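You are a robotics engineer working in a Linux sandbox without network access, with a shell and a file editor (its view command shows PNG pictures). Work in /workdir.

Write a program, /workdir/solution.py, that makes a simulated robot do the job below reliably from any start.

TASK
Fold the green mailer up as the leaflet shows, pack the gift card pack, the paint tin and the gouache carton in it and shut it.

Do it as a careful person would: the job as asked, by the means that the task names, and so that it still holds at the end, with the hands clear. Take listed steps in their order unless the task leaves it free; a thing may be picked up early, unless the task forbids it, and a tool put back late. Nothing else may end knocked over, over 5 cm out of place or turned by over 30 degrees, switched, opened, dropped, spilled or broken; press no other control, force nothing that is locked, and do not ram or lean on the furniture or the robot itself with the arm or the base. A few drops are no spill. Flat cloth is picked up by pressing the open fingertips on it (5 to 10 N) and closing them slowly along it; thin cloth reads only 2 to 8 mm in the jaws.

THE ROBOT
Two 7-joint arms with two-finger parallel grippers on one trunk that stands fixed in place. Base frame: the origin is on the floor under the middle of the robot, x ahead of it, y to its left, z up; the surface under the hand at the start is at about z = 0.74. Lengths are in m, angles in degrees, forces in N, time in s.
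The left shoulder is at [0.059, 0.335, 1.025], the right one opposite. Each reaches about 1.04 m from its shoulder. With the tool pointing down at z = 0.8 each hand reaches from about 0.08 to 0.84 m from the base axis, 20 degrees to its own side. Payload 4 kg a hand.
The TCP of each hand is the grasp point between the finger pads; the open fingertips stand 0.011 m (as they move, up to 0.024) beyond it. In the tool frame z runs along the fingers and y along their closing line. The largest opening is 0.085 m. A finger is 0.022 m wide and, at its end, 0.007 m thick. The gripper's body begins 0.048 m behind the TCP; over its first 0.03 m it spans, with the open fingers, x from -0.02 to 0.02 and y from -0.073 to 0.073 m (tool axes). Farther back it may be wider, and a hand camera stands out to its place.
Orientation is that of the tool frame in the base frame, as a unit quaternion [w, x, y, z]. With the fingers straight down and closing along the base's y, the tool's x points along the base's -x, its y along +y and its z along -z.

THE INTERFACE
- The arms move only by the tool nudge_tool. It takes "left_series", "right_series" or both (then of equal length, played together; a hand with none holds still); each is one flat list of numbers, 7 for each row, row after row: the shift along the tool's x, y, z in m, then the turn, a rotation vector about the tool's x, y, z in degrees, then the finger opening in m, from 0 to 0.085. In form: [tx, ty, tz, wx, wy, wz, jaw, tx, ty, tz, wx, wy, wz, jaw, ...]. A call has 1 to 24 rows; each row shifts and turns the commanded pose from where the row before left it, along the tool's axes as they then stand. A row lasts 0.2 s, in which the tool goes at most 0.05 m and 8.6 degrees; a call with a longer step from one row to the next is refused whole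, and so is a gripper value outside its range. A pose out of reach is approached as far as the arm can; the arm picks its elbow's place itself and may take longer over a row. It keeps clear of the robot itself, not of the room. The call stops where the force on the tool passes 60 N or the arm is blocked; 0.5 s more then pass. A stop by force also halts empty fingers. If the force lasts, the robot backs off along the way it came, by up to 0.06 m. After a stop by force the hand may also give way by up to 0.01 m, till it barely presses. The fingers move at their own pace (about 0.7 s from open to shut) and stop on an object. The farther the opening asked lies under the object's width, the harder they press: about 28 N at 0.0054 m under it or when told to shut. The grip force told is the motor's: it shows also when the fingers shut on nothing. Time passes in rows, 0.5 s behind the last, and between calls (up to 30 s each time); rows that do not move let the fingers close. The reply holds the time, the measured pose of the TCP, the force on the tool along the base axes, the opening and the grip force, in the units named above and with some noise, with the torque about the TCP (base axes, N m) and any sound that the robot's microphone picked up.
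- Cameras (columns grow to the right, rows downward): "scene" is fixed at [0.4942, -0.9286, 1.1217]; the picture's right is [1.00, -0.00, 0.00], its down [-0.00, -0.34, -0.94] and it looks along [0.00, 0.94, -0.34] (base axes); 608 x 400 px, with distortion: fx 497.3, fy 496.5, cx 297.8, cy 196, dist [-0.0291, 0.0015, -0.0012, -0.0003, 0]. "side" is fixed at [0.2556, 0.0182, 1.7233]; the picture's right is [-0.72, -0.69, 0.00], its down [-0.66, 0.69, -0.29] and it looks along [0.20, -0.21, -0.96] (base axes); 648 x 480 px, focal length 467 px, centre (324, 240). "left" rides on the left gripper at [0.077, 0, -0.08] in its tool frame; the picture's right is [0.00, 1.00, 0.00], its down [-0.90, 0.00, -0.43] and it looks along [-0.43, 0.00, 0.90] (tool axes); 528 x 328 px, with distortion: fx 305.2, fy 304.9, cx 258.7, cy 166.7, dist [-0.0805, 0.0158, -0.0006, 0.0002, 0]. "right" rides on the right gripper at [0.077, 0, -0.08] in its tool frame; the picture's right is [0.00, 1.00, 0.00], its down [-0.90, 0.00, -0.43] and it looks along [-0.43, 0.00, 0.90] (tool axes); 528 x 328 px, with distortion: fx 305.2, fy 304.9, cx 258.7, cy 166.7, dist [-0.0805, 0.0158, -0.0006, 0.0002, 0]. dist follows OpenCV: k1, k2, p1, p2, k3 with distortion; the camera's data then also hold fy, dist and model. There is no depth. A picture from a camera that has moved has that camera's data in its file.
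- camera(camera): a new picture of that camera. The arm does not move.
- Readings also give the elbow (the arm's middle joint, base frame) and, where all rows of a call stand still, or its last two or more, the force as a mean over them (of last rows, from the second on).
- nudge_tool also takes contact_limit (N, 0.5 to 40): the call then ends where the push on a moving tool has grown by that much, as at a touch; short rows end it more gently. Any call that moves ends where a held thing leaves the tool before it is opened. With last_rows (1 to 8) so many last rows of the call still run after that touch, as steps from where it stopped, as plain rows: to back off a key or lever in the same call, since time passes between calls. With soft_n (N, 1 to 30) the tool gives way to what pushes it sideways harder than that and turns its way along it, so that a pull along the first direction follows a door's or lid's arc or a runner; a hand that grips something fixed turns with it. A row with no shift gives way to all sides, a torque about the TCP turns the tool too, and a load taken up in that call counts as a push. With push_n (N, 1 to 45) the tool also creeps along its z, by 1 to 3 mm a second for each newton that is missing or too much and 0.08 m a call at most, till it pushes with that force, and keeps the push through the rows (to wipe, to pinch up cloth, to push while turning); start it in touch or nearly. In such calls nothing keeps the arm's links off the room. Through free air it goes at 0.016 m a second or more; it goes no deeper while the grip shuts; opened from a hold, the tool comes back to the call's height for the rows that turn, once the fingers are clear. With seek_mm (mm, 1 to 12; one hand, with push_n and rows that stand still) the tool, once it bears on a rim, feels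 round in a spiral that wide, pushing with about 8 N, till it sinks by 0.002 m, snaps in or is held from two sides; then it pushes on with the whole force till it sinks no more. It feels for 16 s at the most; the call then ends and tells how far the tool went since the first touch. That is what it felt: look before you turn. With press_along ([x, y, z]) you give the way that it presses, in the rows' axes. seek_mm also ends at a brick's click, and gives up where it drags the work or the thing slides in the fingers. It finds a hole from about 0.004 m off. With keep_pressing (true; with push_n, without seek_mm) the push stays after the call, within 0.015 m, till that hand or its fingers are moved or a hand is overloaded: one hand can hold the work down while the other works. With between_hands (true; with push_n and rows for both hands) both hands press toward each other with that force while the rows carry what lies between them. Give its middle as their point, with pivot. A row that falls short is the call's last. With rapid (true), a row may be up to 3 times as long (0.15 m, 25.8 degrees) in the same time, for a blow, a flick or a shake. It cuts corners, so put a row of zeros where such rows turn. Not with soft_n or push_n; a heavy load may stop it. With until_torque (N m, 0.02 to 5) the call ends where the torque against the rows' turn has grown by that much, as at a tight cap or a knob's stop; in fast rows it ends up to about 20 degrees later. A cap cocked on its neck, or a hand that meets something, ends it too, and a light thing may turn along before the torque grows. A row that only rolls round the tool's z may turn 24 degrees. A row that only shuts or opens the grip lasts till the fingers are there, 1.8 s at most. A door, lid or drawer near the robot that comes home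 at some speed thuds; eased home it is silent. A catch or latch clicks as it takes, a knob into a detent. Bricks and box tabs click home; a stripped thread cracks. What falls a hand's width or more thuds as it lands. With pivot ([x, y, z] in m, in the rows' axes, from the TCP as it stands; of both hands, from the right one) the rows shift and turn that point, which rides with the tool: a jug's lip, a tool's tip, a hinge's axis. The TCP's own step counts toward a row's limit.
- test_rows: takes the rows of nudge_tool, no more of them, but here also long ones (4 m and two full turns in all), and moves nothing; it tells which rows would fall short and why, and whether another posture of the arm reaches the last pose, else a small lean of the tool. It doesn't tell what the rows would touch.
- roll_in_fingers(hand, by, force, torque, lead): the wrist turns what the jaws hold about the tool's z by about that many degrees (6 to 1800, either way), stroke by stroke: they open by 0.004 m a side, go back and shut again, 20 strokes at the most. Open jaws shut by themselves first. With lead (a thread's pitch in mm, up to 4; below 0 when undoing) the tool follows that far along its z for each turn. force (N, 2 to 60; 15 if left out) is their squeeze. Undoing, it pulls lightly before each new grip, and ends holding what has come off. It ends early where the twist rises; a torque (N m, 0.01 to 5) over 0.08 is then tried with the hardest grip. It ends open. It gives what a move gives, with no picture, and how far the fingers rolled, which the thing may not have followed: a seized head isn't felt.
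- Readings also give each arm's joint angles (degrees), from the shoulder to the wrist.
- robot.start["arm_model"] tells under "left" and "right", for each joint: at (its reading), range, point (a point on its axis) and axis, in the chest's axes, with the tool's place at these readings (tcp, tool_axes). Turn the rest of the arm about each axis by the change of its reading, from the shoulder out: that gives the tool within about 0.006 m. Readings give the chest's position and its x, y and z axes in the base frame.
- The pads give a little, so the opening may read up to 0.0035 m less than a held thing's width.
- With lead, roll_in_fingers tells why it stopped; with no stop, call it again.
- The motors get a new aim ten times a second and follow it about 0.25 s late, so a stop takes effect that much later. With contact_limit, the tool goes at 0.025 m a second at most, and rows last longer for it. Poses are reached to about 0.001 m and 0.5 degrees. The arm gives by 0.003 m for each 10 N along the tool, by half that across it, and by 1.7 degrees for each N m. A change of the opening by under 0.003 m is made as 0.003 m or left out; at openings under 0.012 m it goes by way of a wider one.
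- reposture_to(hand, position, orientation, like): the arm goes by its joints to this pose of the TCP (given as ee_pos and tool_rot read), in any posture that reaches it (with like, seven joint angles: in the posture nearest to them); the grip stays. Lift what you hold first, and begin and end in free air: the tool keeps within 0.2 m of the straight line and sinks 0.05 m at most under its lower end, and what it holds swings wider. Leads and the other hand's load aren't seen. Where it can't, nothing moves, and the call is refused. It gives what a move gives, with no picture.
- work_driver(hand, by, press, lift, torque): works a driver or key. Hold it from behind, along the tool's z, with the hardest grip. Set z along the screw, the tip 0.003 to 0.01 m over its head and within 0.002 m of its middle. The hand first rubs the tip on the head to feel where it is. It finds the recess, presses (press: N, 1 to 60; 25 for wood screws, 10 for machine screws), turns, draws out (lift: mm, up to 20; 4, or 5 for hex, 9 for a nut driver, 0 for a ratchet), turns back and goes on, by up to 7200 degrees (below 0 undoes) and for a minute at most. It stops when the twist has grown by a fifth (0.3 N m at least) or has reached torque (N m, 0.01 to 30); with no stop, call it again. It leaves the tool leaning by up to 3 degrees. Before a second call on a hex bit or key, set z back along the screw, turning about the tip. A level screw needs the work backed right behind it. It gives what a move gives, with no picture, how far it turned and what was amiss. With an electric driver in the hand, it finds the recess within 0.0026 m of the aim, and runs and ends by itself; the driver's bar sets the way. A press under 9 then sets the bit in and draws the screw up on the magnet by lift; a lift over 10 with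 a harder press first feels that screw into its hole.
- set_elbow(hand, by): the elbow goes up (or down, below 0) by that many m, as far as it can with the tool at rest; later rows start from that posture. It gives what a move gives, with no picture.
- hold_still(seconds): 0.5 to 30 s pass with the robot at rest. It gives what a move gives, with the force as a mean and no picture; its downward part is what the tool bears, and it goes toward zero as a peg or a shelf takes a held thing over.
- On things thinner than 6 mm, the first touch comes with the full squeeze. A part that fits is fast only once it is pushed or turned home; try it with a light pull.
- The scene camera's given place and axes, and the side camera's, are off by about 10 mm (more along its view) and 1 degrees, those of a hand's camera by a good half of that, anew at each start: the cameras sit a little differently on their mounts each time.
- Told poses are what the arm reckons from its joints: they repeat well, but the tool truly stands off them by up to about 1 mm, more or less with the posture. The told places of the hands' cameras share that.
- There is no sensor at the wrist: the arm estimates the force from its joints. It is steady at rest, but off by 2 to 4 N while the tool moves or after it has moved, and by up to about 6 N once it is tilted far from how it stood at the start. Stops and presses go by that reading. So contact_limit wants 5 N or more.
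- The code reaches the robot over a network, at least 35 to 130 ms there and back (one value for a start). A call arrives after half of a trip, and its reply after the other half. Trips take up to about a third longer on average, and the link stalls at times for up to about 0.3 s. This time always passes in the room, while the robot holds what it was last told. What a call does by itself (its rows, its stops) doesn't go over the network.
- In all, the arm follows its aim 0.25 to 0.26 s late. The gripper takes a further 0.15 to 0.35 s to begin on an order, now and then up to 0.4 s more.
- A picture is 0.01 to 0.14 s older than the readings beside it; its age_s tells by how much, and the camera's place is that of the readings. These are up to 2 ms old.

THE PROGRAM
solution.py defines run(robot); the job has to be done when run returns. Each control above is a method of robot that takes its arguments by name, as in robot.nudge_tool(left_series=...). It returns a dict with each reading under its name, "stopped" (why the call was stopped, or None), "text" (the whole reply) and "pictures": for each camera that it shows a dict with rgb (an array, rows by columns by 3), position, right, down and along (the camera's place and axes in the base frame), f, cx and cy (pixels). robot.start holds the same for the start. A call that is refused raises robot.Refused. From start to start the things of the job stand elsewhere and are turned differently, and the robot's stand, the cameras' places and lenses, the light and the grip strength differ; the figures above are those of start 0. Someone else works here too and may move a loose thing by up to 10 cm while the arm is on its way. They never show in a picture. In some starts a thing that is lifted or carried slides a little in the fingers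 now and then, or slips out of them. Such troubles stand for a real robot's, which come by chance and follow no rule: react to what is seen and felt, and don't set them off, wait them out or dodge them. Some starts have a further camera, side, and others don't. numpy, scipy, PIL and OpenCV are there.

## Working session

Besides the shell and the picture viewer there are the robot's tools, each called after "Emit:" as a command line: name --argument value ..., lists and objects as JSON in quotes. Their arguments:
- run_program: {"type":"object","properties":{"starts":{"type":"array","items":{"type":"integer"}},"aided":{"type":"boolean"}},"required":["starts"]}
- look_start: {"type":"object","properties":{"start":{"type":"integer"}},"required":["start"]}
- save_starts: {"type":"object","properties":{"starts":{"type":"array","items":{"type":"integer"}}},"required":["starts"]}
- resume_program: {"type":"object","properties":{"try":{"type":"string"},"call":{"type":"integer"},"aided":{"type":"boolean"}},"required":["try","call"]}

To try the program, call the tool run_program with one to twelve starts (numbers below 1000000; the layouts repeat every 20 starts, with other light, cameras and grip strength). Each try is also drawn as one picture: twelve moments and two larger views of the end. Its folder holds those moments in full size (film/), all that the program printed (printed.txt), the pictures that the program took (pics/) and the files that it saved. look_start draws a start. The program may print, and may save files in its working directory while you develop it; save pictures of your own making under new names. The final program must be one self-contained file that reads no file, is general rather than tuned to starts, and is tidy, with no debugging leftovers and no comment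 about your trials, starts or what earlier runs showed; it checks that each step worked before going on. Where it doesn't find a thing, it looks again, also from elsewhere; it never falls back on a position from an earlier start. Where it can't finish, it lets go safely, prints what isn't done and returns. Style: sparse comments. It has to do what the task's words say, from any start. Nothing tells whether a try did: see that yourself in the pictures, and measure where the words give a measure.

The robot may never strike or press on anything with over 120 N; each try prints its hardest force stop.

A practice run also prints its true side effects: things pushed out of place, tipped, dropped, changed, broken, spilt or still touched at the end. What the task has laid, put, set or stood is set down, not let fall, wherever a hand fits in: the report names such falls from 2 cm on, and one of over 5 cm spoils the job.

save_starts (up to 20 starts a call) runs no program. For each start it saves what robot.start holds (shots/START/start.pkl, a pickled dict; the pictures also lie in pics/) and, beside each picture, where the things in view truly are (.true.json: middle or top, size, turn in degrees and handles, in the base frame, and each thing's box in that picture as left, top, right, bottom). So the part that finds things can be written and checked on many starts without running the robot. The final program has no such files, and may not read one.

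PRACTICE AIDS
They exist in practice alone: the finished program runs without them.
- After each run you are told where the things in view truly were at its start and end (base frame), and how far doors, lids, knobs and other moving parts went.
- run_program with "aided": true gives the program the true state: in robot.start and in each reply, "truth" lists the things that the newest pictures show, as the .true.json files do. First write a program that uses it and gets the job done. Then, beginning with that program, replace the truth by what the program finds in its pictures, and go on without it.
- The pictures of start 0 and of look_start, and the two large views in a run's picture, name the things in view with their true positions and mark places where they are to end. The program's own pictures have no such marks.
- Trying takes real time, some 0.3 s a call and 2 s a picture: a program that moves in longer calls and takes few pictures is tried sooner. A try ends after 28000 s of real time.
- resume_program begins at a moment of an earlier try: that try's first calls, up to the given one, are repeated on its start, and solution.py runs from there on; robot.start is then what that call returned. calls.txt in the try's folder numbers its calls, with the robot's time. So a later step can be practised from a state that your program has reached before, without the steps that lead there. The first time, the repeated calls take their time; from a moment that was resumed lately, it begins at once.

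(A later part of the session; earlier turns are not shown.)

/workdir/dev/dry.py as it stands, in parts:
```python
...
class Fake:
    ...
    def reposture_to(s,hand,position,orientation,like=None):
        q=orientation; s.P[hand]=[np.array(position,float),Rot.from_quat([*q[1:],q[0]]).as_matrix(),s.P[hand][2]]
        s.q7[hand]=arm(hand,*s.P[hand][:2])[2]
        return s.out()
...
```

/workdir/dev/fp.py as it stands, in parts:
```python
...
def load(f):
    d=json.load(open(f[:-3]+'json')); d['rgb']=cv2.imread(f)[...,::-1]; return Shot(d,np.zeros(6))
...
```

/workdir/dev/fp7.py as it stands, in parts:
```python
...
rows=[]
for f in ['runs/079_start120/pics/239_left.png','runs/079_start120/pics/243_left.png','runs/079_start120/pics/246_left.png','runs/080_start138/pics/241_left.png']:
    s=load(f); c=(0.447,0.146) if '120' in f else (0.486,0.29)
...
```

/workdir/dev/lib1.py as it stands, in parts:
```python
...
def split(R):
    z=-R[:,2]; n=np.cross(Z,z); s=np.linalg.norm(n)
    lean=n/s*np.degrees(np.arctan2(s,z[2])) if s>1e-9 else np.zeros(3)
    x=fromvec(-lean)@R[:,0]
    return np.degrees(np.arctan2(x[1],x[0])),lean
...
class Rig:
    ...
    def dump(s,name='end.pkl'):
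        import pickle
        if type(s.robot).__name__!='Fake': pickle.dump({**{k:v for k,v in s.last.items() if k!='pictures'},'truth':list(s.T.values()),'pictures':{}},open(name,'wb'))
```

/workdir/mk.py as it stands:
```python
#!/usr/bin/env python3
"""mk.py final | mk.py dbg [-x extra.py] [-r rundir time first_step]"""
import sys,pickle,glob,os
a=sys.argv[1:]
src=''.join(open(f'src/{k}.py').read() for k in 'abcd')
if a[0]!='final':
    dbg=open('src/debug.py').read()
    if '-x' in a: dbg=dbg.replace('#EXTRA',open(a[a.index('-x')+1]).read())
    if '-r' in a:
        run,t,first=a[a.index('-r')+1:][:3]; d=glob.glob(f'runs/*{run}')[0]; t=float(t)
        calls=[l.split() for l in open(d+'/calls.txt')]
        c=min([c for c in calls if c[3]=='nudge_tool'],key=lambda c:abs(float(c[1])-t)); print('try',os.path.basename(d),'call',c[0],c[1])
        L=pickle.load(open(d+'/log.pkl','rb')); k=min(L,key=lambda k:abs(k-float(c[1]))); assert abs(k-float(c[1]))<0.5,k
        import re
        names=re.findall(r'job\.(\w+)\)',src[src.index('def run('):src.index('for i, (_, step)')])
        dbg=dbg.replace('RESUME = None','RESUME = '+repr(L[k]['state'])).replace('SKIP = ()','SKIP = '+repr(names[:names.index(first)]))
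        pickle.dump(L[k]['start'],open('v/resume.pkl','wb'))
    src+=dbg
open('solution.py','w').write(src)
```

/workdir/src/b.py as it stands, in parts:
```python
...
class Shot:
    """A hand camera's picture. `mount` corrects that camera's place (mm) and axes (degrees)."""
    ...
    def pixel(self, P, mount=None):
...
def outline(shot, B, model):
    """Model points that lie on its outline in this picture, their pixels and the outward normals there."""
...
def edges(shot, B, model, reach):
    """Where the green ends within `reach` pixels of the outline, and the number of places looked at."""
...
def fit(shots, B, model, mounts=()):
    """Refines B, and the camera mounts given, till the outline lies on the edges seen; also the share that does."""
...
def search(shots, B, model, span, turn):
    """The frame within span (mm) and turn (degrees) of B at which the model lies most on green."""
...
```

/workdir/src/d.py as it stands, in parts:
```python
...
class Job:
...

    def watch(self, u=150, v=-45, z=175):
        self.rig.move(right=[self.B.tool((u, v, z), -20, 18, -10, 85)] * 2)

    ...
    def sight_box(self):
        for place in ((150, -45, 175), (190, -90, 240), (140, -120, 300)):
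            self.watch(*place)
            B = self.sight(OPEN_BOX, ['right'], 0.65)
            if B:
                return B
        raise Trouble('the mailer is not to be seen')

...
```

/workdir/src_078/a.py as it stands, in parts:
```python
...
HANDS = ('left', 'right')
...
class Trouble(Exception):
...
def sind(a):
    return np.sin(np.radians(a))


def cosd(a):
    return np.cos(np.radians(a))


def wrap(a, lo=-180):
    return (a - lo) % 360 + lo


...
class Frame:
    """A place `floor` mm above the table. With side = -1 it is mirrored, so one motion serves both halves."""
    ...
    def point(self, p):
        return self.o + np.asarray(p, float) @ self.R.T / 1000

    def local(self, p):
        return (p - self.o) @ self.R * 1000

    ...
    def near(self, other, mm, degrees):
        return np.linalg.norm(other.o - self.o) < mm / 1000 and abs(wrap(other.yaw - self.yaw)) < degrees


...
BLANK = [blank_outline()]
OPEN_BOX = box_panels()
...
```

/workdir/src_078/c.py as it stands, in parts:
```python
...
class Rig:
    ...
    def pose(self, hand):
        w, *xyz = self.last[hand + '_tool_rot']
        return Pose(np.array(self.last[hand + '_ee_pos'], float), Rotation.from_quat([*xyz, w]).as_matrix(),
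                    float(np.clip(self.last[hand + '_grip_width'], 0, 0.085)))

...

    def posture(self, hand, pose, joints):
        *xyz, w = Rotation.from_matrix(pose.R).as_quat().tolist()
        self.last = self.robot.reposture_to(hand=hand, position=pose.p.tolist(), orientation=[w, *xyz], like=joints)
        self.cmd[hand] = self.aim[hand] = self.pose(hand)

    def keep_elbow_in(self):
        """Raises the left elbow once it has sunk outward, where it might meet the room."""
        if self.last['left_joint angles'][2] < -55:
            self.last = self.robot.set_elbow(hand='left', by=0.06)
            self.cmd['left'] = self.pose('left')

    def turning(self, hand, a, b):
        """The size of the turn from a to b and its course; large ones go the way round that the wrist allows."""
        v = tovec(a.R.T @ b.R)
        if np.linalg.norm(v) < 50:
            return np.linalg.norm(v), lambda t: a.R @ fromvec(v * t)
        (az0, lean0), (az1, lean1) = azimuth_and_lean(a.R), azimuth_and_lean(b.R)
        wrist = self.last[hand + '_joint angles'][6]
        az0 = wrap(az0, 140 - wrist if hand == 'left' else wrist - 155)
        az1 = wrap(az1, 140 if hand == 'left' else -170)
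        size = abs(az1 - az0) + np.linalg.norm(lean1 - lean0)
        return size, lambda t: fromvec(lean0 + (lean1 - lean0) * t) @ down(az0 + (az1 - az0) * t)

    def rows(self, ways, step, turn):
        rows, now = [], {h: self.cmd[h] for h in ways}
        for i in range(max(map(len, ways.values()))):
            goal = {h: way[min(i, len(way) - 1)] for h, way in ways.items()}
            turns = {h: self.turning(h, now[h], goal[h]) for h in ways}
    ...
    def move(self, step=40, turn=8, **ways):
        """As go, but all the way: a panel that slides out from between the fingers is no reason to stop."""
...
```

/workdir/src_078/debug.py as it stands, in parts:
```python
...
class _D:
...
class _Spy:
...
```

```bash
cd /workdir && cat > dev/post.py <<'E'
import pickle,glob,numpy as np
A={'left':[],'right':[]}
for f in sorted(glob.glob('shots/*/start.pkl'),key=lambda f:int(f.split('/')[1])):
    s=pickle.load(open(f,'rb'))
    for h in A:
        q=np.array(s[h+'_joint angles']); e=np.array(s[h+'_elbow'])
        if q[1]<5 or q[2]>0 or q[2]<-85 or q[6]<0 or abs(e[1])>0.49: print(f.split('/')[1],h,np.round(s[h+'_ee_pos'],2).tolist(),np.round(q).astype(int).tolist(),e.round(2).tolist())
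        else: A[h].append([*q,*e,*s[h+'_ee_pos']])
np.set_printoptions(suppress=True,precision=2,linewidth=200)
for h in A: print(h,len(A[h])); print(np.min(A[h],0)); print(np.max(A[h],0))
E
python3 dev/post.py
```

```text
11 left [0.54, 0.32, 1.01] [36, 34, 59, 82, -29, 81, -156] [0.26, 0.2, 1.37]
146 left [0.47, 0.27, 1.01] [139, -49, 84, 95, 49, 92, 124] [0.3, 0.53, 1.3]
207 right [0.46, -0.29, 1.05] [-44, 36, -85, 90, 36, 87, 138] [0.23, -0.51, 1.37]
218 left [0.48, 0.41, 1.05] [36, 27, 72, 89, -26, 83, -143] [0.22, 0.22, 1.4]
226 left [0.53, 0.32, 1.0] [-36, 40, -69, 84, 38, 82, 146] [0.27, 0.5, 1.35]
235 left [0.5, 0.38, 0.99] [-49, 48, -86, 89, 48, 88, 142] [0.26, 0.57, 1.31]
238 left [0.51, 0.37, 0.99] [34, 31, 62, 91, -28, 75, -148] [0.25, 0.21, 1.38]
239 left [0.53, 0.31, 1.01] [-36, 40, -71, 82, 38, 84, 145] [0.27, 0.49, 1.35]
258 left [0.52, 0.34, 0.98] [29, 29, 49, 89, -23, 72, -157] [0.25, 0.23, 1.39]
265 left [0.56, 0.29, 0.99] [-31, 48, -76, 79, 47, 87, 139] [0.32, 0.5, 1.31]
267 right [0.52, -0.34, 1.02] [-40, 41, -74, 82, 39, 86, 147] [0.26, -0.51, 1.35]
278 left [0.47, 0.28, 1.01] [136, -49, 82, 95, 48, 92, 124] [0.29, 0.54, 1.31]
288 left [0.55, 0.31, 1.0] [-34, 48, -78, 79, 47, 88, 140] [0.31, 0.51, 1.31]
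295 left [0.45, 0.31, 1.05] [-48, 30, -80, 92, 30, 83, 146] [0.19, 0.49, 1.39]
298 left [0.52, 0.36, 0.99] [24, 26, 41, 89, -18, 72, -160] [0.23, 0.26, 1.4]
left 110
[-39.7   11.9  -83.9   69.7    5.8   68.8  131.6    0.14   0.29   1.35   0.41   0.1    0.97]
[ 13.1   39.4  -22.5   93.1   33.7   87.8  168.3    0.3    0.46   1.44   0.56   0.33   1.08]
right 121
[-39.5   15.6  -78.4   70.5    1.9   70.8  135.7    0.16  -0.48   1.33   0.37  -0.31   0.97]
[ 37.5   44.9   -6.6   91.9   40.3   88.8  151.5    0.32  -0.23   1.43   0.56  -0.03   1.08]
```

```bash
cd /workdir && cat > dev/home.py <<'E'
import sys,glob,json,cv2,numpy as np,pickle,os
from multiprocessing import Pool
cv2.setNumThreads(1)
ns={}; exec(open('src/a.py').read()+open('src/b.py').read(),ns); globals().update(ns)
def load(f,m):
    d=json.load(open(f[:-3]+'json')); d['rgb']=cv2.imread(f)[...,::-1]; return Shot(d,m)
def mounts_of(d):
    c='v/m_'+os.path.basename(d)+'.pkl'
    if os.path.exists(c): return pickle.load(open(c,'rb'))
    fs=[f for f in sorted(glob.glob(d+'/pics/*.png')) if '/000_' not in f][:6]
    M={'left':np.zeros(6),'right':np.zeros(6)}
    shots=[load(f,M[f.split('_')[-1][:-4]]) for f in fs]
    fit(shots,search(shots[1::2],Frame(0.45,-0.15,0),BLANK,200,180),BLANK,list(M.values()))
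    pickle.dump(M,open(c,'wb')); return M
def watched(d):
    out=[]
    for f in sorted(glob.glob(d+'/pics/*_right.png')):
        p=json.load(open(f[:-3]+'json'))['position']
        if int(f[-13:-10])>200 and np.linalg.norm(np.array(p)-(0.344,-0.456,0.978))<0.006: out.append(f)
    return out
H=Frame(0.42,-0.21,-90)
def one(d):
    M=mounts_of(d); o=[]
    for f in watched(d)[:10]:
        B,s=fit([load(f,M['right'])],H,OPEN_BOX); e=H.local(B.o)
        o.append(f'{s:.2f}/{np.hypot(*e[:2]):.0f}/{abs(wrap(B.yaw-H.yaw)):.0f}')
    return d[-3:]+' '+' '.join(o)
if __name__=='__main__':
    with Pool(4) as p: print('\n'.join(p.map(one,[d for a in sys.argv[1:] for d in sorted(glob.glob('runs/'+a)) if len(glob.glob(d+'/pics/*'))>60])))
E
python3 dev/home.py '079*' '080*' '084*'; sed -n 376,409p src/d.py
```

```text
120 0.82/1/0 0.81/1/0 0.80/1/0 0.75/1/0 0.83/2/0 0.77/1/0 0.84/2/0 0.71/0/0 0.84/4/0 0.83/3/0
121 0.81/1/0 0.82/1/0 0.84/1/0 0.74/1/0 0.82/0/0 0.75/0/0 0.82/0/0 0.72/1/0 0.82/3/0 0.82/3/0
122 0.86/2/0 0.86/2/0 0.86/2/0 0.81/3/0 0.87/2/0 0.81/2/0 0.86/2/0 0.76/2/0 0.86/3/0 0.85/3/0
123 0.74/3/1 0.78/3/0 0.79/4/0 0.69/3/1 0.77/1/0 0.71/1/0 0.75/1/0 0.69/1/0 0.77/3/0 0.77/3/0
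124 0.82/3/0 0.82/3/0 0.81/3/0 0.75/3/0 0.82/1/0 0.75/1/0 0.81/1/0 0.71/1/0 0.82/2/0 0.82/2/0
125 0.82/2/0 0.83/1/0 0.83/1/0 0.73/2/0 0.84/2/0 0.78/2/0 0.84/2/0 0.73/1/0 0.84/2/0 0.84/2/0
126 0.85/2/0 0.85/3/0 0.84/3/0 0.78/3/0 0.84/2/0 0.76/2/0 0.84/2/0 0.72/2/0 0.85/2/0 0.85/2/0
127 0.74/2/1 0.74/2/1 0.74/2/1 0.64/3/1 0.78/1/0 0.68/1/1 0.80/1/0 0.69/1/0 0.82/2/0 0.82/2/0
128 0.79/1/0 0.79/2/0 0.80/2/0 0.72/2/0 0.81/4/0 0.73/4/0 0.81/5/0 0.70/4/0 0.79/2/0 0.81/2/0
129 0.82/2/0 0.80/2/0 0.82/2/0 0.75/2/0 0.82/1/0 0.76/1/0 0.81/1/0 0.72/0/0 0.81/3/0 0.81/3/0
130 0.83/2/0 0.83/2/0 0.82/2/0 0.77/2/0 0.83/2/0 0.77/2/0 0.84/2/0 0.73/3/0 0.84/3/0 0.84/3/0
131 0.77/1/0 0.76/1/0 0.80/1/0 0.64/1/1 0.80/2/0 0.69/1/0 0.80/2/0 0.66/0/0 0.80/2/0 0.80/2/0
132 0.83/3/0 0.84/3/0 0.84/3/0 0.78/4/0 0.84/1/0 0.80/1/0 0.84/1/0 0.72/2/0 0.84/4/0 0.84/4/0
133 0.87/2/0 0.87/2/0 0.87/2/0 0.81/2/0 0.87/2/0 0.81/2/0 0.87/2/0 0.76/3/0 0.87/4/0 0.88/3/0
134 0.86/2/0 0.86/2/0 0.86/2/0 0.80/3/0 0.87/1/1 0.81/1/1 0.87/1/1 0.75/0/0 0.80/1/0 0.81/1/0
135 0.85/3/0 0.86/3/0 0.85/3/0 0.77/3/0 0.85/0/0 0.79/0/0 0.85/0/0 0.74/1/0 0.86/3/0 0.86/3/0
136 0.85/1/0 0.84/1/0 0.84/1/0 0.79/1/0 0.85/2/1 0.80/2/1 0.85/2/1 0.75/2/0 0.84/2/0 0.85/2/0
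137 0.83/3/0 0.82/2/0 0.83/2/0 0.77/3/0 0.82/2/0 0.77/2/0 0.83/2/0 0.73/2/0 0.83/4/0 0.84/4/0
138 0.72/2/1 0.64/2/1 0.68/1/1 0.57/2/2 0.78/2/0 0.69/1/0 0.79/2/0 0.64/0/0 0.78/2/0 0.78/2/0
139 0.85/3/0 0.84/4/0 0.85/4/0 0.79/4/0 0.85/1/0 0.79/1/1 0.85/1/1 0.76/1/0 0.86/3/0 0.85/3/0
120 0.81/2/0 0.83/1/0 0.81/2/0 0.74/2/0 0.81/2/0 0.77/1/0 0.85/2/0 0.72/0/0 0.83/2/0 0.83/2/0
134 0.86/2/0 0.86/2/0 0.86/2/0 0.79/2/0 0.86/2/0 0.79/2/0 0.85/2/0 0.76/3/0 0.87/4/0 0.87/4/0
140 0.79/3/0 0.79/3/0 0.78/3/0 0.72/3/0 0.79/1/0 0.74/1/0 0.82/1/0 0.69/1/0 0.81/2/0 0.81/2/0
141 0.84/2/0 0.83/2/0 0.84/3/0 0.77/3/0 0.82/1/0 0.77/1/0 0.84/1/0 0.73/1/0 0.83/2/0 0.83/2/0
142 0.80/3/0 0.81/3/0 0.81/3/0 0.70/3/1 0.81/0/0 0.74/0/1 0.82/0/0 0.70/1/0 0.80/2/0 0.82/2/0
143 0.85/3/0 0.85/2/0 0.84/2/0 0.79/2/0 0.86/3/0 0.80/2/0 0.86/3/0 0.75/2/0 0.85/1/0 0.86/1/0
144 0.84/2/1 0.82/2/1 0.83/2/1 0.78/2/1 0.84/3/1 0.77/3/1 0.84/3/1 0.72/3/1 0.83/1/1 0.84/1/1
145 0.63/2/2 0.65/2/2 0.64/2/2 0.59/2/2 0.62/2/1 0.60/2/2 0.63/2/1 0.55/2/2 0.62/2/1 0.63/2/1
147 0.89/3/0 0.89/3/0 0.88/3/0 0.81/4/0 0.87/1/0 0.81/1/0 0.87/1/0 0.75/2/0 0.88/3/0 0.88/3/0
148 0.85/2/0 0.86/2/0 0.85/2/0 0.77/2/0 0.86/2/0 0.79/2/0 0.85/2/0 0.74/2/0 0.85/2/0 0.85/2/0
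149 0.80/3/0 0.78/3/0 0.79/3/0 0.68/3/0 0.81/2/1 0.72/2/1 0.82/2/1 0.69/2/1 0.81/3/0 0.76/3/0
    def fold_lid_parts(self):
        g = self.rig
        self.carry('right', *HOME, left=moved(g.aim['left'], (0, 90, 0)))
        self.pinch_front(self.B.mirrored(-1))
        self.let_go('right')
        self.fold_wing(self.B)
        self.crease_wing(self.B)
        self.let_go('left')
        g.move(left=self.B.mirrored(-1).tool((200, -20, 150), 90, 20))
        self.pinch_front(self.B)
        self.carry('right', 0.42, -0.11, -90, left=moved(g.aim['left'], (0, 110, 0)))
        self.fold_wing(self.B.mirrored(-1))
        self.carry('right', 0.44, -0.22, -90)
        self.fold_flap(self.B.mirrored(-1))
        self.carry('right', 0.42, -0.32, -90)
        self.crease_wing(self.B.mirrored(-1))
        self.carry('right', *HOME, left=moved(g.aim['left'], (0, 110, 0)))
        self.let_go('right')

    def lid_parts(self):
        g = self.rig
        for _ in range(2):
            self.fold_lid_parts()
            self.bring_home()
            g.move(**{hands(B)[0]: [B.tool((200, -60, 230), -30, 30, -30, 85)] * 2 for B in (self.B, self.B.mirrored(-1))})
            shots = g.look(*HANDS)
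            if all(best_angle(shots, self.B, lambda a: box_panels(**{part: a})) >= least
                   for part, least in (('flap', 25), ('right', 45), ('left', 45))):
                return
            self.pinch_front(self.B)
        raise Trouble("the lid's wings and flap do not stay folded")

    # -- packing
```

```bash
cd /workdir && cat > dev/home2.py <<'E'
import sys; sys.path.insert(0,'dev')
from home import *
ims=[];gs=[]
for d,k in (('runs/084_start145',6),('runs/080_start138',1),('runs/084_start147',1)):
    M=mounts_of(d); f=watched(d)[k]; s=load(f,M['right']); B,share=fit([s],H,OPEN_BOX); print(d,M['right'].round(1),share,H.local(B.o).round(1),B.yaw)
    im=cv2.resize(np.uint8(s.rgb[...,::-1]),None,fx=2,fy=2)
    for p in outline(s,B,OPEN_BOX)[1]: cv2.circle(im,tuple(np.int32(p*2+1)),2,(0,0,255),-1)
    pts,q,n,_=edges(s,B,OPEN_BOX,4); r=((s.pixel(B.point(pts))-q)*n).sum(1)
    for p,e in zip(s.pixel(B.point(pts)),r): cv2.circle(im,tuple(np.int32(p*2+1)),2,(255,255,0) if abs(e)<1.8 else (0,255,255),-1)
    ims.append(im[160:,160:720])
    g=cv2.resize(np.uint8(np.clip(s.green/0.6,0,1)*255),None,fx=2,fy=2); gs.append(cv2.applyColorMap(g,cv2.COLORMAP_TURBO)[160:,160:720])
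cv2.imwrite('v/home.png',np.vstack([np.hstack(ims),np.hstack(gs)]))
E
python3 dev/home2.py
```

```text
runs/084_start145 [-4.9  7.   7.5  0.2  0.5  0.3] 0.6296296296296297 [1.1 1.2 0. ] -91.22465211213013
runs/080_start138 [-2.2  5.9 -3.2  1.   0.1 -0.2] 0.6401869158878505 [-1.2  1.1  0. ] -91.34763173017244
runs/084_start147 [ 6.5 -5.9  2.1  0.3  0.   0.2] 0.8877551020408163 [-3.   1.6  0. ] -89.91611917101692
```

View /workdir/v/home.png

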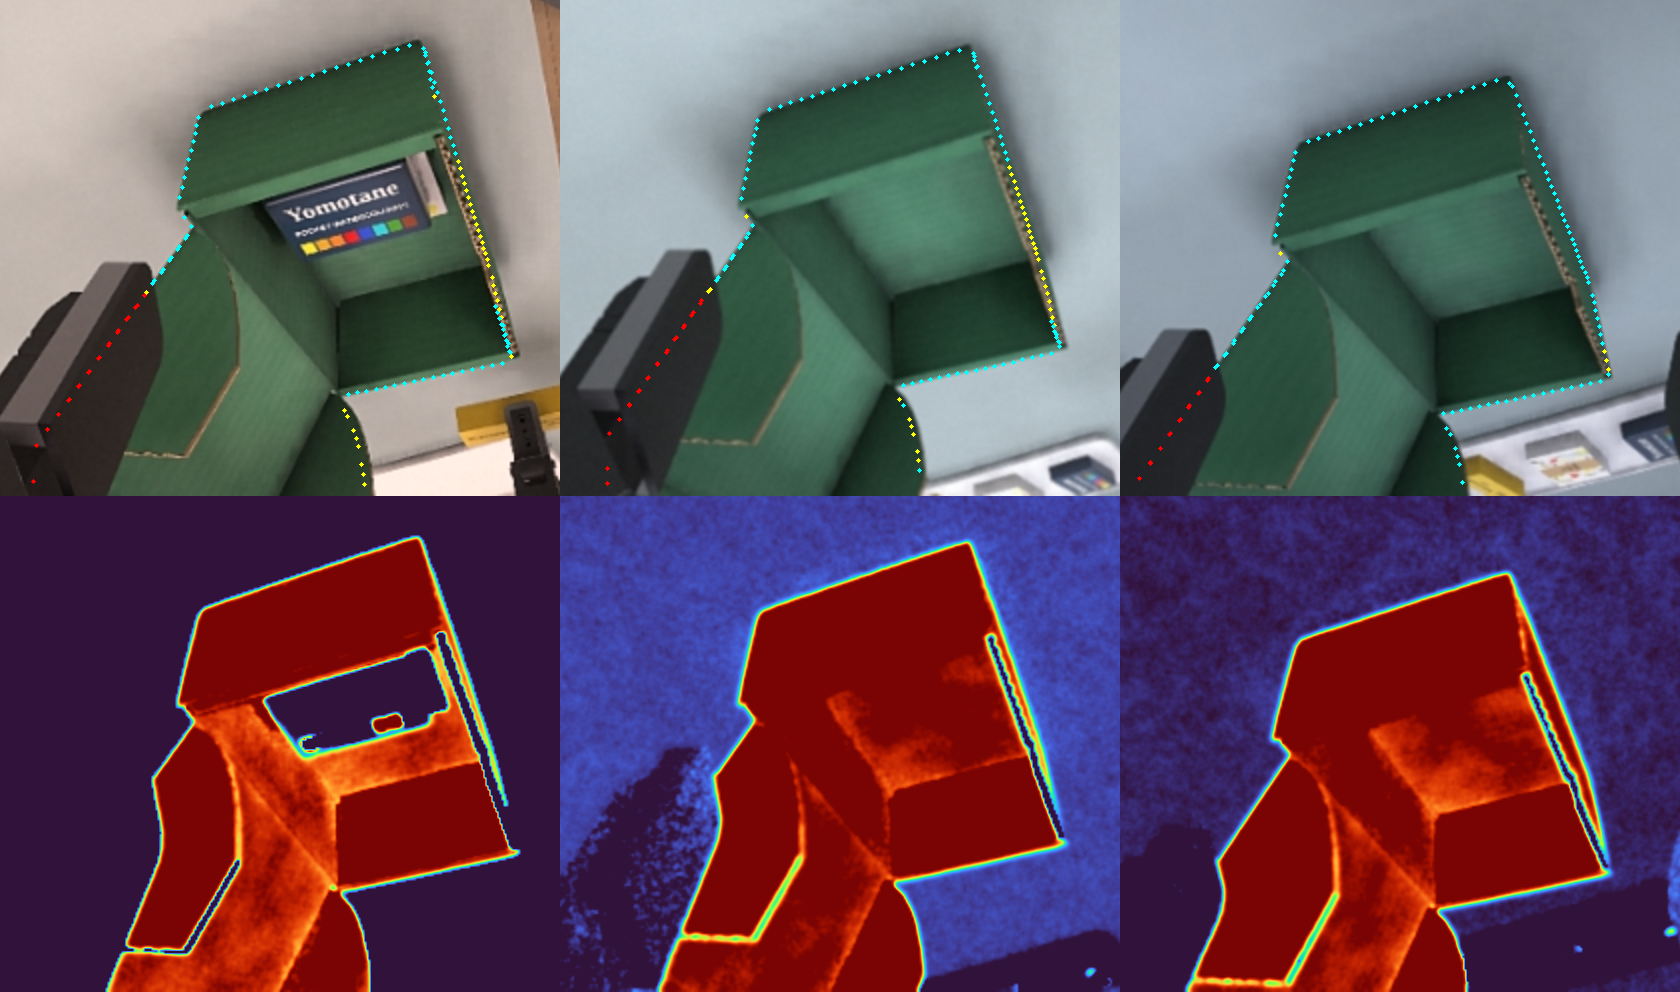

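```bash
cd /workdir && cat > dev/home3.py <<'E'
import sys; sys.path.insert(0,'dev')
from home import *
def moved_shares(d):
    M=mounts_of(d); rng=np.random.default_rng(int(d[-3:])); out=[]
    for f in watched(d)[2:8:5]:
        s=load(f,M['right'])
        for k in range(60):
            a=rng.choice([0,90,180,270,rng.uniform(0,360)]); r=rng.uniform(12,100)
            G=Frame(0.42+r*cosd(a)/1000,-0.21+r*sind(a)/1000,-90+rng.choice([0,rng.normal(0,8)]))
            B,q=fit([s],G,OPEN_BOX)
            if B.near(G,6,3): out.append((round(float(q),2),int(a),int(r)))
    return out
if __name__=='__main__':
    with Pool(4) as p: R=sum(p.map(moved_shares,[d for d in sorted(glob.glob('runs/084*')) if len(glob.glob(d+'/pics/*'))>60]),[])
    print(len(R),'of',11*120,sorted(R)[::-1][:15])
E
time python3 dev/home3.py; grep -n "unmoved(\|self.sight(" src/d.py
```

```text
142 of 1320 [(0.44, 85, 94), (0.39, 90, 27), (0.35, 90, 56), (0.34, 270, 38), (0.26, 90, 75), (0.25, 180, 32), (0.25, 180, 30), (0.25, 180, 30), (0.25, 180, 30), (0.25, 180, 28), (0.25, 180, 28), (0.25, 180, 25), (0.25, 180, 25), (0.24, 90, 31), (0.23, 270, 62)]
74:    def unmoved(self, model, eyes, least, mm, degrees):
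82:            B = self.sight(BLANK, HANDS, 0.6)
117:            if not self.unmoved(BLANK, HANDS, 0.4, 12, 5):
140:            if not self.unmoved(BLANK, HANDS, 0.3, 5, 3):
414:        return self.B.near(Frame(*HOME), 10, 5) and self.unmoved(OPEN_BOX, ['right'], 0.55, 6, 3)
419:            B = self.sight(OPEN_BOX, ['right'], 0.65)
689:        self.B = self.sight(SHUT_BOX, ['right'], 0.6) or self.B
real	0m18.215s
user	0m35.166s
sys	0m0.153s
```

```bash
cd /workdir && python3 - <<'E'
s=open('src/c.py').read()
old=s[s.index("    def posture(self"):s.index("    def turning(self")]
new='''    def posture(self, hand, pose, joints):
        """Takes the arm to the pose in a posture like `joints`.

        A flipped shoulder first gets the elbow right above it, or that would swing out into the room.
        """
        *xyz, w = Rotation.from_matrix(pose.R).as_quat().tolist()
        for again in (False, True, True):
            if again or self.last[hand + '_joint angles'][1] < 0:
                self.raise_elbow(hand, 0.1)
                self.move(**{hand: pose})
                self.raise_elbow(hand, 0.1)
            self.last = self.robot.reposture_to(hand=hand, position=pose.p.tolist(), orientation=[w, *xyz], like=joints)
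            self.cmd[hand] = self.aim[hand] = self.pose(hand)
            if not self.last['stopped'] and np.abs(np.subtract(self.last[hand + '_joint angles'], joints)).max() < 90:
                return
        raise Trouble(f'the {hand} arm does not get into its posture')

    def raise_elbow(self, hand, by):
        self.last = self.robot.set_elbow(hand=hand, by=by)
        self.cmd[hand] = self.pose(hand)

    def keep_elbow_in(self):
        """Raises the left elbow once it has sunk outward, where it might meet the room."""
        if self.last['left_joint angles'][2] < -55:
            self.raise_elbow('left', 0.06)

'''
open('src/c.py','w').write(s.replace(old,new))
s=open('src/d.py').read()
for a,b in (("def watch(self, u=150, v=-45, z=175):","def watch(self, u=150, v=-60, z=175):"),
            ("for place in ((150, -45, 175), (190,","for place in ((150, -60, 175), (190,"),
            ("OPEN_BOX, ['right'], 0.55, 6, 3)","OPEN_BOX, ['right'], 0.48, 6, 3)")):
    assert a in s; s=s.replace(a,b)
open('src/d.py','w').write(s)
E
cat > dev/x_post.py <<'E'
_take = _Spy.take
def _t2(s, r):
    if 'left_elbow' in r and _D.n < 9:
        print(_D.n, r['time'], *[(np.round(r[h + '_joint angles']).astype(int).tolist(), np.round(r[h + '_elbow'], 2).tolist()) for h in (HANDS if _D.n % 4 == 2 else HANDS[:1])], r.get('stopped') or '')
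    for l in r.get('text', '').split('\n'):
        if 'leant' in l or 'blocked' in l: print('  !!', _D.n, l)
    return _take(s, r)
_Spy.take = _t2
def _stop(self, *a): raise Trouble('enough')
Job.slide_route = _stop
Job.withdraw = lambda self: None
E
./mk.py dbg -x dev/x_post.py
```

```text
(no output)
```

Emit:
run_program --starts '[146,278,218]' --aided true

```text
start 146: the program ran to its end; ended at 47 s after 24 calls; force stops 0; side effects: mailer right side is still touched; mailer left side is still touched; picture: runs/093_start146/film.png
truly, at the start (base frame, m): green mailer middle [0.446, -0.134, 0.741], turned -118.0 degrees; gift card pack middle [0.448, 0.199, 0.752], turned -112.0 degrees; green mailer inside top [0.45, -0.135, 0.743], turned -118.0 degrees; paint tin middle [0.363, 0.23, 0.752], turned -107.0 degrees; gouache carton middle [0.526, 0.172, 0.753], turned -108.0 degrees; goods tray middle [0.443, 0.201, 0.745], turned -110.0 degrees; green mailer back wall middle [0.522, -0.174, 0.741], turned to -0.0 degrees (shut 90.0, open 0.0); green mailer lid middle [0.595, -0.214, 0.741], turned to -0.0 degrees (shut 90.0, open 0.0); green mailer left back ear middle [0.572, -0.078, 0.741], turned to 0.0 degrees (shut 90.0, open 0.0); green mailer right back ear middle [0.469, -0.269, 0.741], turned to 0.0 degrees (shut 90.0, open 0.0); green mailer left lid wing middle [0.643, -0.126, 0.741], turned to 0.0 degrees (shut 90.0, open 0.0); green mailer left outer wall middle [0.503, -0.028, 0.741], turned to -0.0 degrees (shut 90.0, open 0.0); green mailer right lid wing middle [0.548, -0.302, 0.741], turned to 0.0 degrees (shut 90.0, open 0.0); green mailer right outer wall middle [0.389, -0.239, 0.741], turned to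 -0.0 degrees (shut 90.0, open 0.0); green mailer left wall top middle [0.52, 0.003, 0.741], turned to 0.0 degrees (shut 90.0, open 0.0); green mailer front wall middle [0.371, -0.093, 0.741], turned to 0.0 degrees (shut 90.0, open 0.0)
truly, at the end (base frame, m): green mailer middle [0.446, -0.134, 0.741], turned -118.0 degrees; gift card pack middle [0.448, 0.199, 0.752], turned -112.0 degrees; green mailer inside top [0.45, -0.135, 0.743], turned -118.0 degrees; paint tin middle [0.363, 0.23, 0.752], turned -107.0 degrees; gouache carton middle [0.526, 0.172, 0.753], turned -108.0 degrees; green mailer left outer wall middle [0.503, -0.028, 0.741], turned to -0.0 degrees (shut 90.0, open 0.0); green mailer right outer wall middle [0.389, -0.239, 0.741], turned to -0.0 degrees (shut 90.0, open 0.0); green mailer left wall top middle [0.52, 0.003, 0.741], turned to 0.0 degrees (shut 90.0, open 0.0); green mailer right wall top middle [0.373, -0.27, 0.741], turned to 0.1 degrees (shut 90.0, open 0.0); green mailer right back ear middle [0.469, -0.269, 0.742], turned to 0.0 degrees (shut 90.0, open 0.0); green mailer left front ear middle [0.424, 0.002, 0.742], turned to -0.0 degrees (shut 90.0, open 0.0); green mailer left inner wall middle [0.536, 0.033, 0.741], turned to 0.0 degrees (shut 90.0, open 0.0); green mailer right inner wall middle [0.357, -0.3, 0.742], turned to -0.0 degrees (shut 90.0, open 0.0); green mailer left back ear middle [0.572, -0.078, 0.741], turned to 0.0 degrees (shut 90.0, open 0.0); green mailer right front ear middle [0.321, -0.189, 0.742], turned to -0.0 degrees (shut 90.0, open 0.0); green mailer back wall middle [0.522, -0.174, 0.741], turned to 0.0 degrees (shut 90.0, open 0.0)
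truly, parts that move: green mailer back wall turns from 90 (shut) to 0 (open) degrees: -0 at the start, -0 to -0 on the way, 0 at the end; green mailer lid turns from 90 (shut) to 0 (open) degrees: -0 at the start, -0 to -0 on the way, -0 at the end; green mailer left back ear turns from 90 (shut) to 0 (open) degrees: 0 at the start, 0 to 0 on the way, 0 at the end; green mailer right back ear turns from 90 (shut) to 0 (open) degrees: 0 at the start, 0 to 0 on the way, 0 at the end; green mailer left lid wing turns from 90 (shut) to 0 (open) degrees: 0 at the start, 0 to 0 on the way, 0 at the end; green mailer left outer wall turns from 90 (shut) to 0 (open) degrees: -0 at the start, -0 to -0 on the way, -0 at the end; green mailer right lid wing turns from 90 (shut) to 0 (open) degrees: 0 at the start, 0 to 0 on the way, 0 at the end; green mailer right outer wall turns from 90 (shut) to 0 (open) degrees: -0 at the start, -0 to -0 on the way, -0 at the end
0 0.0 ([139, -49, 84, 95, 49, 92, 124], [0.3, 0.53, 1.3]) 
1 1.9 ([144, -27, 117, 95, 25, 74, 149], [0.22, 0.43, 1.4]) 
2 3.0 ([147, -22, 114, 87, 20, 84, 146], [0.19, 0.4, 1.42]) ([-2, 31, -38, 76, 19, 79, 144], [0.27, -0.34, 1.39]) 
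3 4.9 ([164, -15, 143, 86, 9, 82, 158], [0.16, 0.34, 1.43]) 
4 13.8 ([-13, 17, -40, 84, 11, 83, 154], [0.17, 0.36, 1.43]) 
5 16.4 ([-13, 17, -40, 84, 11, 83, 154], [0.17, 0.36, 1.43]) 
6 18.3 ([12, 25, -42, 71, 16, 90, 129], [0.23, 0.3, 1.41]) ([-40, 28, -82, 84, 28, 91, 141], [0.2, -0.46, 1.4]) 
Stopped, as enough. Not done: raise the front wall; raise the back wall; roll the right side; roll the left side; fold the lid's wings and flap; pack the goods; shut the lid
END | box 0,-0,0 gift [-294 -156 12] 6 0 pain [-281 -246 12] 11 0 goua [-307 -75 13] 10 0

start 278: the program ran to its end; ended at 49 s after 24 calls; force stops 0; side effects: mailer right side is still touched; mailer left side is still touched; picture: runs/093_start278/film.png
truly, at the start (base frame, m): green mailer middle [0.416, -0.098, 0.741], turned -71.0 degrees; gift card pack middle [0.486, 0.291, 0.752], turned -78.0 degrees; green mailer inside top [0.42, -0.096, 0.743], turned -71.0 degrees; paint tin middle [0.398, 0.269, 0.752], turned -73.0 degrees; gouache carton middle [0.566, 0.311, 0.753], turned -74.0 degrees; goods tray middle [0.481, 0.29, 0.745], turned -76.0 degrees; green mailer back wall middle [0.497, -0.07, 0.741], turned to -0.0 degrees (shut 90.0, open 0.0); green mailer right outer wall middle [0.455, -0.211, 0.741], turned to -0.0 degrees (shut 90.0, open 0.0); green mailer right back ear middle [0.531, -0.173, 0.741], turned to 0.0 degrees (shut 90.0, open 0.0); green mailer left inner wall middle [0.354, 0.081, 0.741], turned to 0.0 degrees (shut 90.0, open 0.0); green mailer front wall middle [0.335, -0.126, 0.741], turned to 0.0 degrees (shut 90.0, open 0.0); green mailer left lid wing middle [0.543, 0.052, 0.741], turned to 0.0 degrees (shut 90.0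, open 0.0); green mailer right wall top middle [0.466, -0.244, 0.741], turned to 0.0 degrees (shut 90.0, open 0.0); green mailer left back ear middle [0.46, 0.032, 0.741], turned to 0.0 degrees (shut 90.0, open 0.0); green mailer right front ear middle [0.372, -0.228, 0.741], turned to -0.0 degrees (shut 90.0, open 0.0); green mailer left outer wall middle [0.377, 0.016, 0.741], turned to -0.0 degrees (shut 90.0, open 0.0)
truly, at the end (base frame, m): green mailer middle [0.416, -0.098, 0.741], turned -71.0 degrees; gift card pack middle [0.486, 0.291, 0.752], turned -78.0 degrees; green mailer inside top [0.42, -0.096, 0.743], turned -71.0 degrees; paint tin middle [0.398, 0.269, 0.752], turned -73.0 degrees; gouache carton middle [0.566, 0.311, 0.753], turned -74.0 degrees; green mailer right outer wall middle [0.455, -0.211, 0.741], turned to -0.0 degrees (shut 90.0, open 0.0); green mailer left outer wall middle [0.377, 0.016, 0.741], turned to -0.0 degrees (shut 90.0, open 0.0); green mailer right wall top middle [0.466, -0.244, 0.741], turned to 0.1 degrees (shut 90.0, open 0.0); green mailer left wall top middle [0.365, 0.049, 0.741], turned to 0.0 degrees (shut 90.0, open 0.0); green mailer left back ear middle [0.46, 0.032, 0.741], turned to 0.0 degrees (shut 90.0, open 0.0); green mailer right inner wall middle [0.477, -0.277, 0.742], turned to -0.0 degrees (shut 90.0, open 0.0); green mailer left inner wall middle [0.354, 0.081, 0.742], turned to 0.0 degrees (shut 90.0, open 0.0); green mailer right front ear middle [0.372, -0.228, 0.742], turned to 0.0 degrees (shut 90.0, open 0.0); green mailer right back ear middle [0.531, -0.173, 0.741], turned to 0.0 degrees (shut 90.0, open 0.0); green mailer left front ear middle [0.301, -0.022, 0.742], turned to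 0.0 degrees (shut 90.0, open 0.0); green mailer back wall middle [0.497, -0.07, 0.741], turned to -0.0 degrees (shut 90.0, open 0.0)
truly, parts that move: green mailer back wall turns from 90 (shut) to 0 (open) degrees: -0 at the start, -0 to -0 on the way, -0 at the end; green mailer right outer wall turns from 90 (shut) to 0 (open) degrees: -0 at the start, -0 to -0 on the way, -0 at the end; green mailer right back ear turns from 90 (shut) to 0 (open) degrees: 0 at the start, 0 to 0 on the way, 0 at the end; green mailer left inner wall turns from 90 (shut) to 0 (open) degrees: 0 at the start, 0 to 0 on the way, 0 at the end; green mailer front wall turns from 90 (shut) to 0 (open) degrees: 0 at the start, 0 to 0 on the way, 0 at the end; green mailer left lid wing turns from 90 (shut) to 0 (open) degrees: 0 at the start, 0 to 0 on the way, 0 at the end; green mailer right wall top turns from 90 (shut) to 0 (open) degrees: 0 at the start, 0 to 0.1 on the way, 0.1 at the end; green mailer left back ear turns from 90 (shut) to 0 (open) degrees: 0 at the start, 0 to 0 on the way, 0 at the end
0 0.0 ([136, -49, 82, 95, 48, 92, 124], [0.29, 0.54, 1.31]) 
1 1.9 ([140, -26, 115, 95, 24, 75, 150], [0.21, 0.43, 1.4]) 
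2 3.3 ([147, -22, 113, 87, 20, 85, 146], [0.2, 0.4, 1.42]) ([11, 21, -27, 77, 9, 84, 142], [0.2, -0.31, 1.42]) 
3 5.2 ([164, -15, 142, 86, 9, 82, 158], [0.16, 0.34, 1.43]) 
4 14.1 ([-12, 17, -38, 84, 11, 83, 154], [0.17, 0.36, 1.43]) 
5 17.2 ([-12, 17, -38, 84, 11, 83, 154], [0.17, 0.36, 1.43]) 
6 19.2 ([13, 24, -41, 71, 15, 90, 129], [0.23, 0.3, 1.41]) ([-40, 28, -82, 84, 28, 91, 140], [0.2, -0.46, 1.4]) 
Stopped, as enough. Not done: raise the front wall; raise the back wall; roll the right side; roll the left side; fold the lid's wings and flap; pack the goods; shut the lid
END | box 0,1,-0 gift [-344 194 12] -7 0 pain [-352 104 12] -2 0 goua [-337 277 13] -3 0

start 218: the program ran to its end; ended at 50 s after 21 calls; force stops 0; side effects: mailer right side is still touched; mailer left side is still touched; picture: runs/093_start218/film.png
truly, at the start (base frame, m): green mailer middle [0.416, -0.098, 0.741], turned -71.0 degrees; gift card pack middle [0.486, 0.291, 0.752], turned -78.0 degrees; green mailer inside top [0.42, -0.096, 0.743], turned -71.0 degrees; paint tin middle [0.398, 0.269, 0.752], turned -73.0 degrees; gouache carton middle [0.566, 0.311, 0.753], turned -74.0 degrees; green mailer back wall middle [0.497, -0.07, 0.741], turned to -0.0 degrees (shut 90.0, open 0.0); green mailer right outer wall middle [0.455, -0.211, 0.741], turned to -0.0 degrees (shut 90.0, open 0.0); green mailer right back ear middle [0.531, -0.173, 0.741], turned to 0.0 degrees (shut 90.0, open 0.0); green mailer front wall middle [0.335, -0.126, 0.741], turned to 0.0 degrees (shut 90.0, open 0.0); goods tray middle [0.481, 0.29, 0.745], turned -76.0 degrees; green mailer right wall top middle [0.466, -0.244, 0.741], turned to 0.0 degrees (shut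 90.0, open 0.0); green mailer right front ear middle [0.372, -0.228, 0.741], turned to -0.0 degrees (shut 90.0, open 0.0); green mailer left back ear middle [0.46, 0.032, 0.741], turned to 0.0 degrees (shut 90.0, open 0.0); green mailer left outer wall middle [0.377, 0.016, 0.741], turned to -0.0 degrees (shut 90.0, open 0.0); green mailer lid middle [0.576, -0.042, 0.741], turned to -0.0 degrees (shut 90.0, open 0.0); green mailer right lid wing middle [0.609, -0.137, 0.741], turned to 0.0 degrees (shut 90.0, open 0.0)
truly, at the end (base frame, m): green mailer middle [0.416, -0.098, 0.741], turned -71.0 degrees; gift card pack middle [0.486, 0.291, 0.752], turned -78.0 degrees; green mailer inside top [0.42, -0.096, 0.743], turned -71.0 degrees; paint tin middle [0.398, 0.269, 0.752], turned -73.0 degrees; gouache carton middle [0.566, 0.311, 0.753], turned -74.0 degrees; green mailer right outer wall middle [0.455, -0.211, 0.741], turned to -0.0 degrees (shut 90.0, open 0.0); green mailer left outer wall middle [0.377, 0.016, 0.741], turned to -0.0 degrees (shut 90.0, open 0.0); green mailer left wall top middle [0.365, 0.049, 0.741], turned to 0.1 degrees (shut 90.0, open 0.0); green mailer right wall top middle [0.466, -0.244, 0.741], turned to 0.1 degrees (shut 90.0, open 0.0); green mailer left inner wall middle [0.354, 0.081, 0.742], turned to -0.0 degrees (shut 90.0, open 0.0); green mailer left back ear middle [0.46, 0.032, 0.741], turned to 0.0 degrees (shut 90.0, open 0.0); green mailer right inner wall middle [0.477, -0.277, 0.742], turned to -0.0 degrees (shut 90.0, open 0.0); green mailer right front ear middle [0.372, -0.228, 0.741], turned to -0.0 degrees (shut 90.0, open 0.0); green mailer right back ear middle [0.531, -0.173, 0.741], turned to 0.0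 degrees (shut 90.0, open 0.0); green mailer left front ear middle [0.301, -0.022, 0.741], turned to 0.0 degrees (shut 90.0, open 0.0); green mailer front wall middle [0.335, -0.126, 0.741], turned to 0.0 degrees (shut 90.0, open 0.0)
truly, parts that move: green mailer back wall turns from 90 (shut) to 0 (open) degrees: -0 at the start, -0 to -0 on the way, -0 at the end; green mailer right outer wall turns from 90 (shut) to 0 (open) degrees: -0 at the start, -0 to -0 on the way, -0 at the end; green mailer right back ear turns from 90 (shut) to 0 (open) degrees: 0 at the start, 0 to 0 on the way, 0 at the end; green mailer front wall turns from 90 (shut) to 0 (open) degrees: 0 at the start, 0 to 0 on the way, 0 at the end; green mailer right wall top turns from 90 (shut) to 0 (open) degrees: 0 at the start, 0 to 0.1 on the way, 0.1 at the end; green mailer right front ear turns from 90 (shut) to 0 (open) degrees: -0 at the start, -0 to -0 on the way, -0 at the end; green mailer left back ear turns from 90 (shut) to 0 (open) degrees: 0 at the start, 0 to 0 on the way, 0 at the end; green mailer left outer wall turns from 90 (shut) to 0 (open) degrees: -0 at the start, -0 to -0 on the way, -0 at the end
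0 0.0 ([36, 27, 72, 89, -26, 83, -143], [0.22, 0.22, 1.4]) 
1 15.6 ([-13, 17, -39, 84, 10, 83, 154], [0.17, 0.36, 1.43]) 
2 18.4 ([-13, 17, -39, 84, 11, 83, 154], [0.17, 0.36, 1.43]) ([-39, 30, -80, 86, 30, 89, 140], [0.21, -0.47, 1.39]) 
3 20.4 ([13, 24, -41, 72, 16, 89, 129], [0.23, 0.3, 1.41]) 
6 25.9 ([20, 22, -28, 72, 10, 88, 70], [0.21, 0.28, 1.42]) ([-27, 10, -37, 88, 6, 84, -21], [0.12, -0.37, 1.44]) 
7 28.9 ([24, 21, -22, 72, 8, 88, 45], [0.2, 0.28, 1.42]) 
Stopped, as enough. Not done: raise the front wall; raise the back wall; roll the right side; roll the left side; fold the lid's wings and flap; pack the goods; shut the lid
END | box 0,1,-0 gift [-344 195 12] -7 0 pain [-352 105 12] -2 0 goua [-337 277 13] -3 0
```

```bash
cd /workdir && ./mk.py final && awk 'length>125' solution.py | head && wc -l solution.py && cp solution.py solution_094.py && python3 -c "import ast;ast.parse(open('solution.py').read())" && grep -n "truth\|open(" solution.py | head
```

```text
1279 solution.py
1229:    def reopen(self, lid):
1243:                self.reopen(lid)
```

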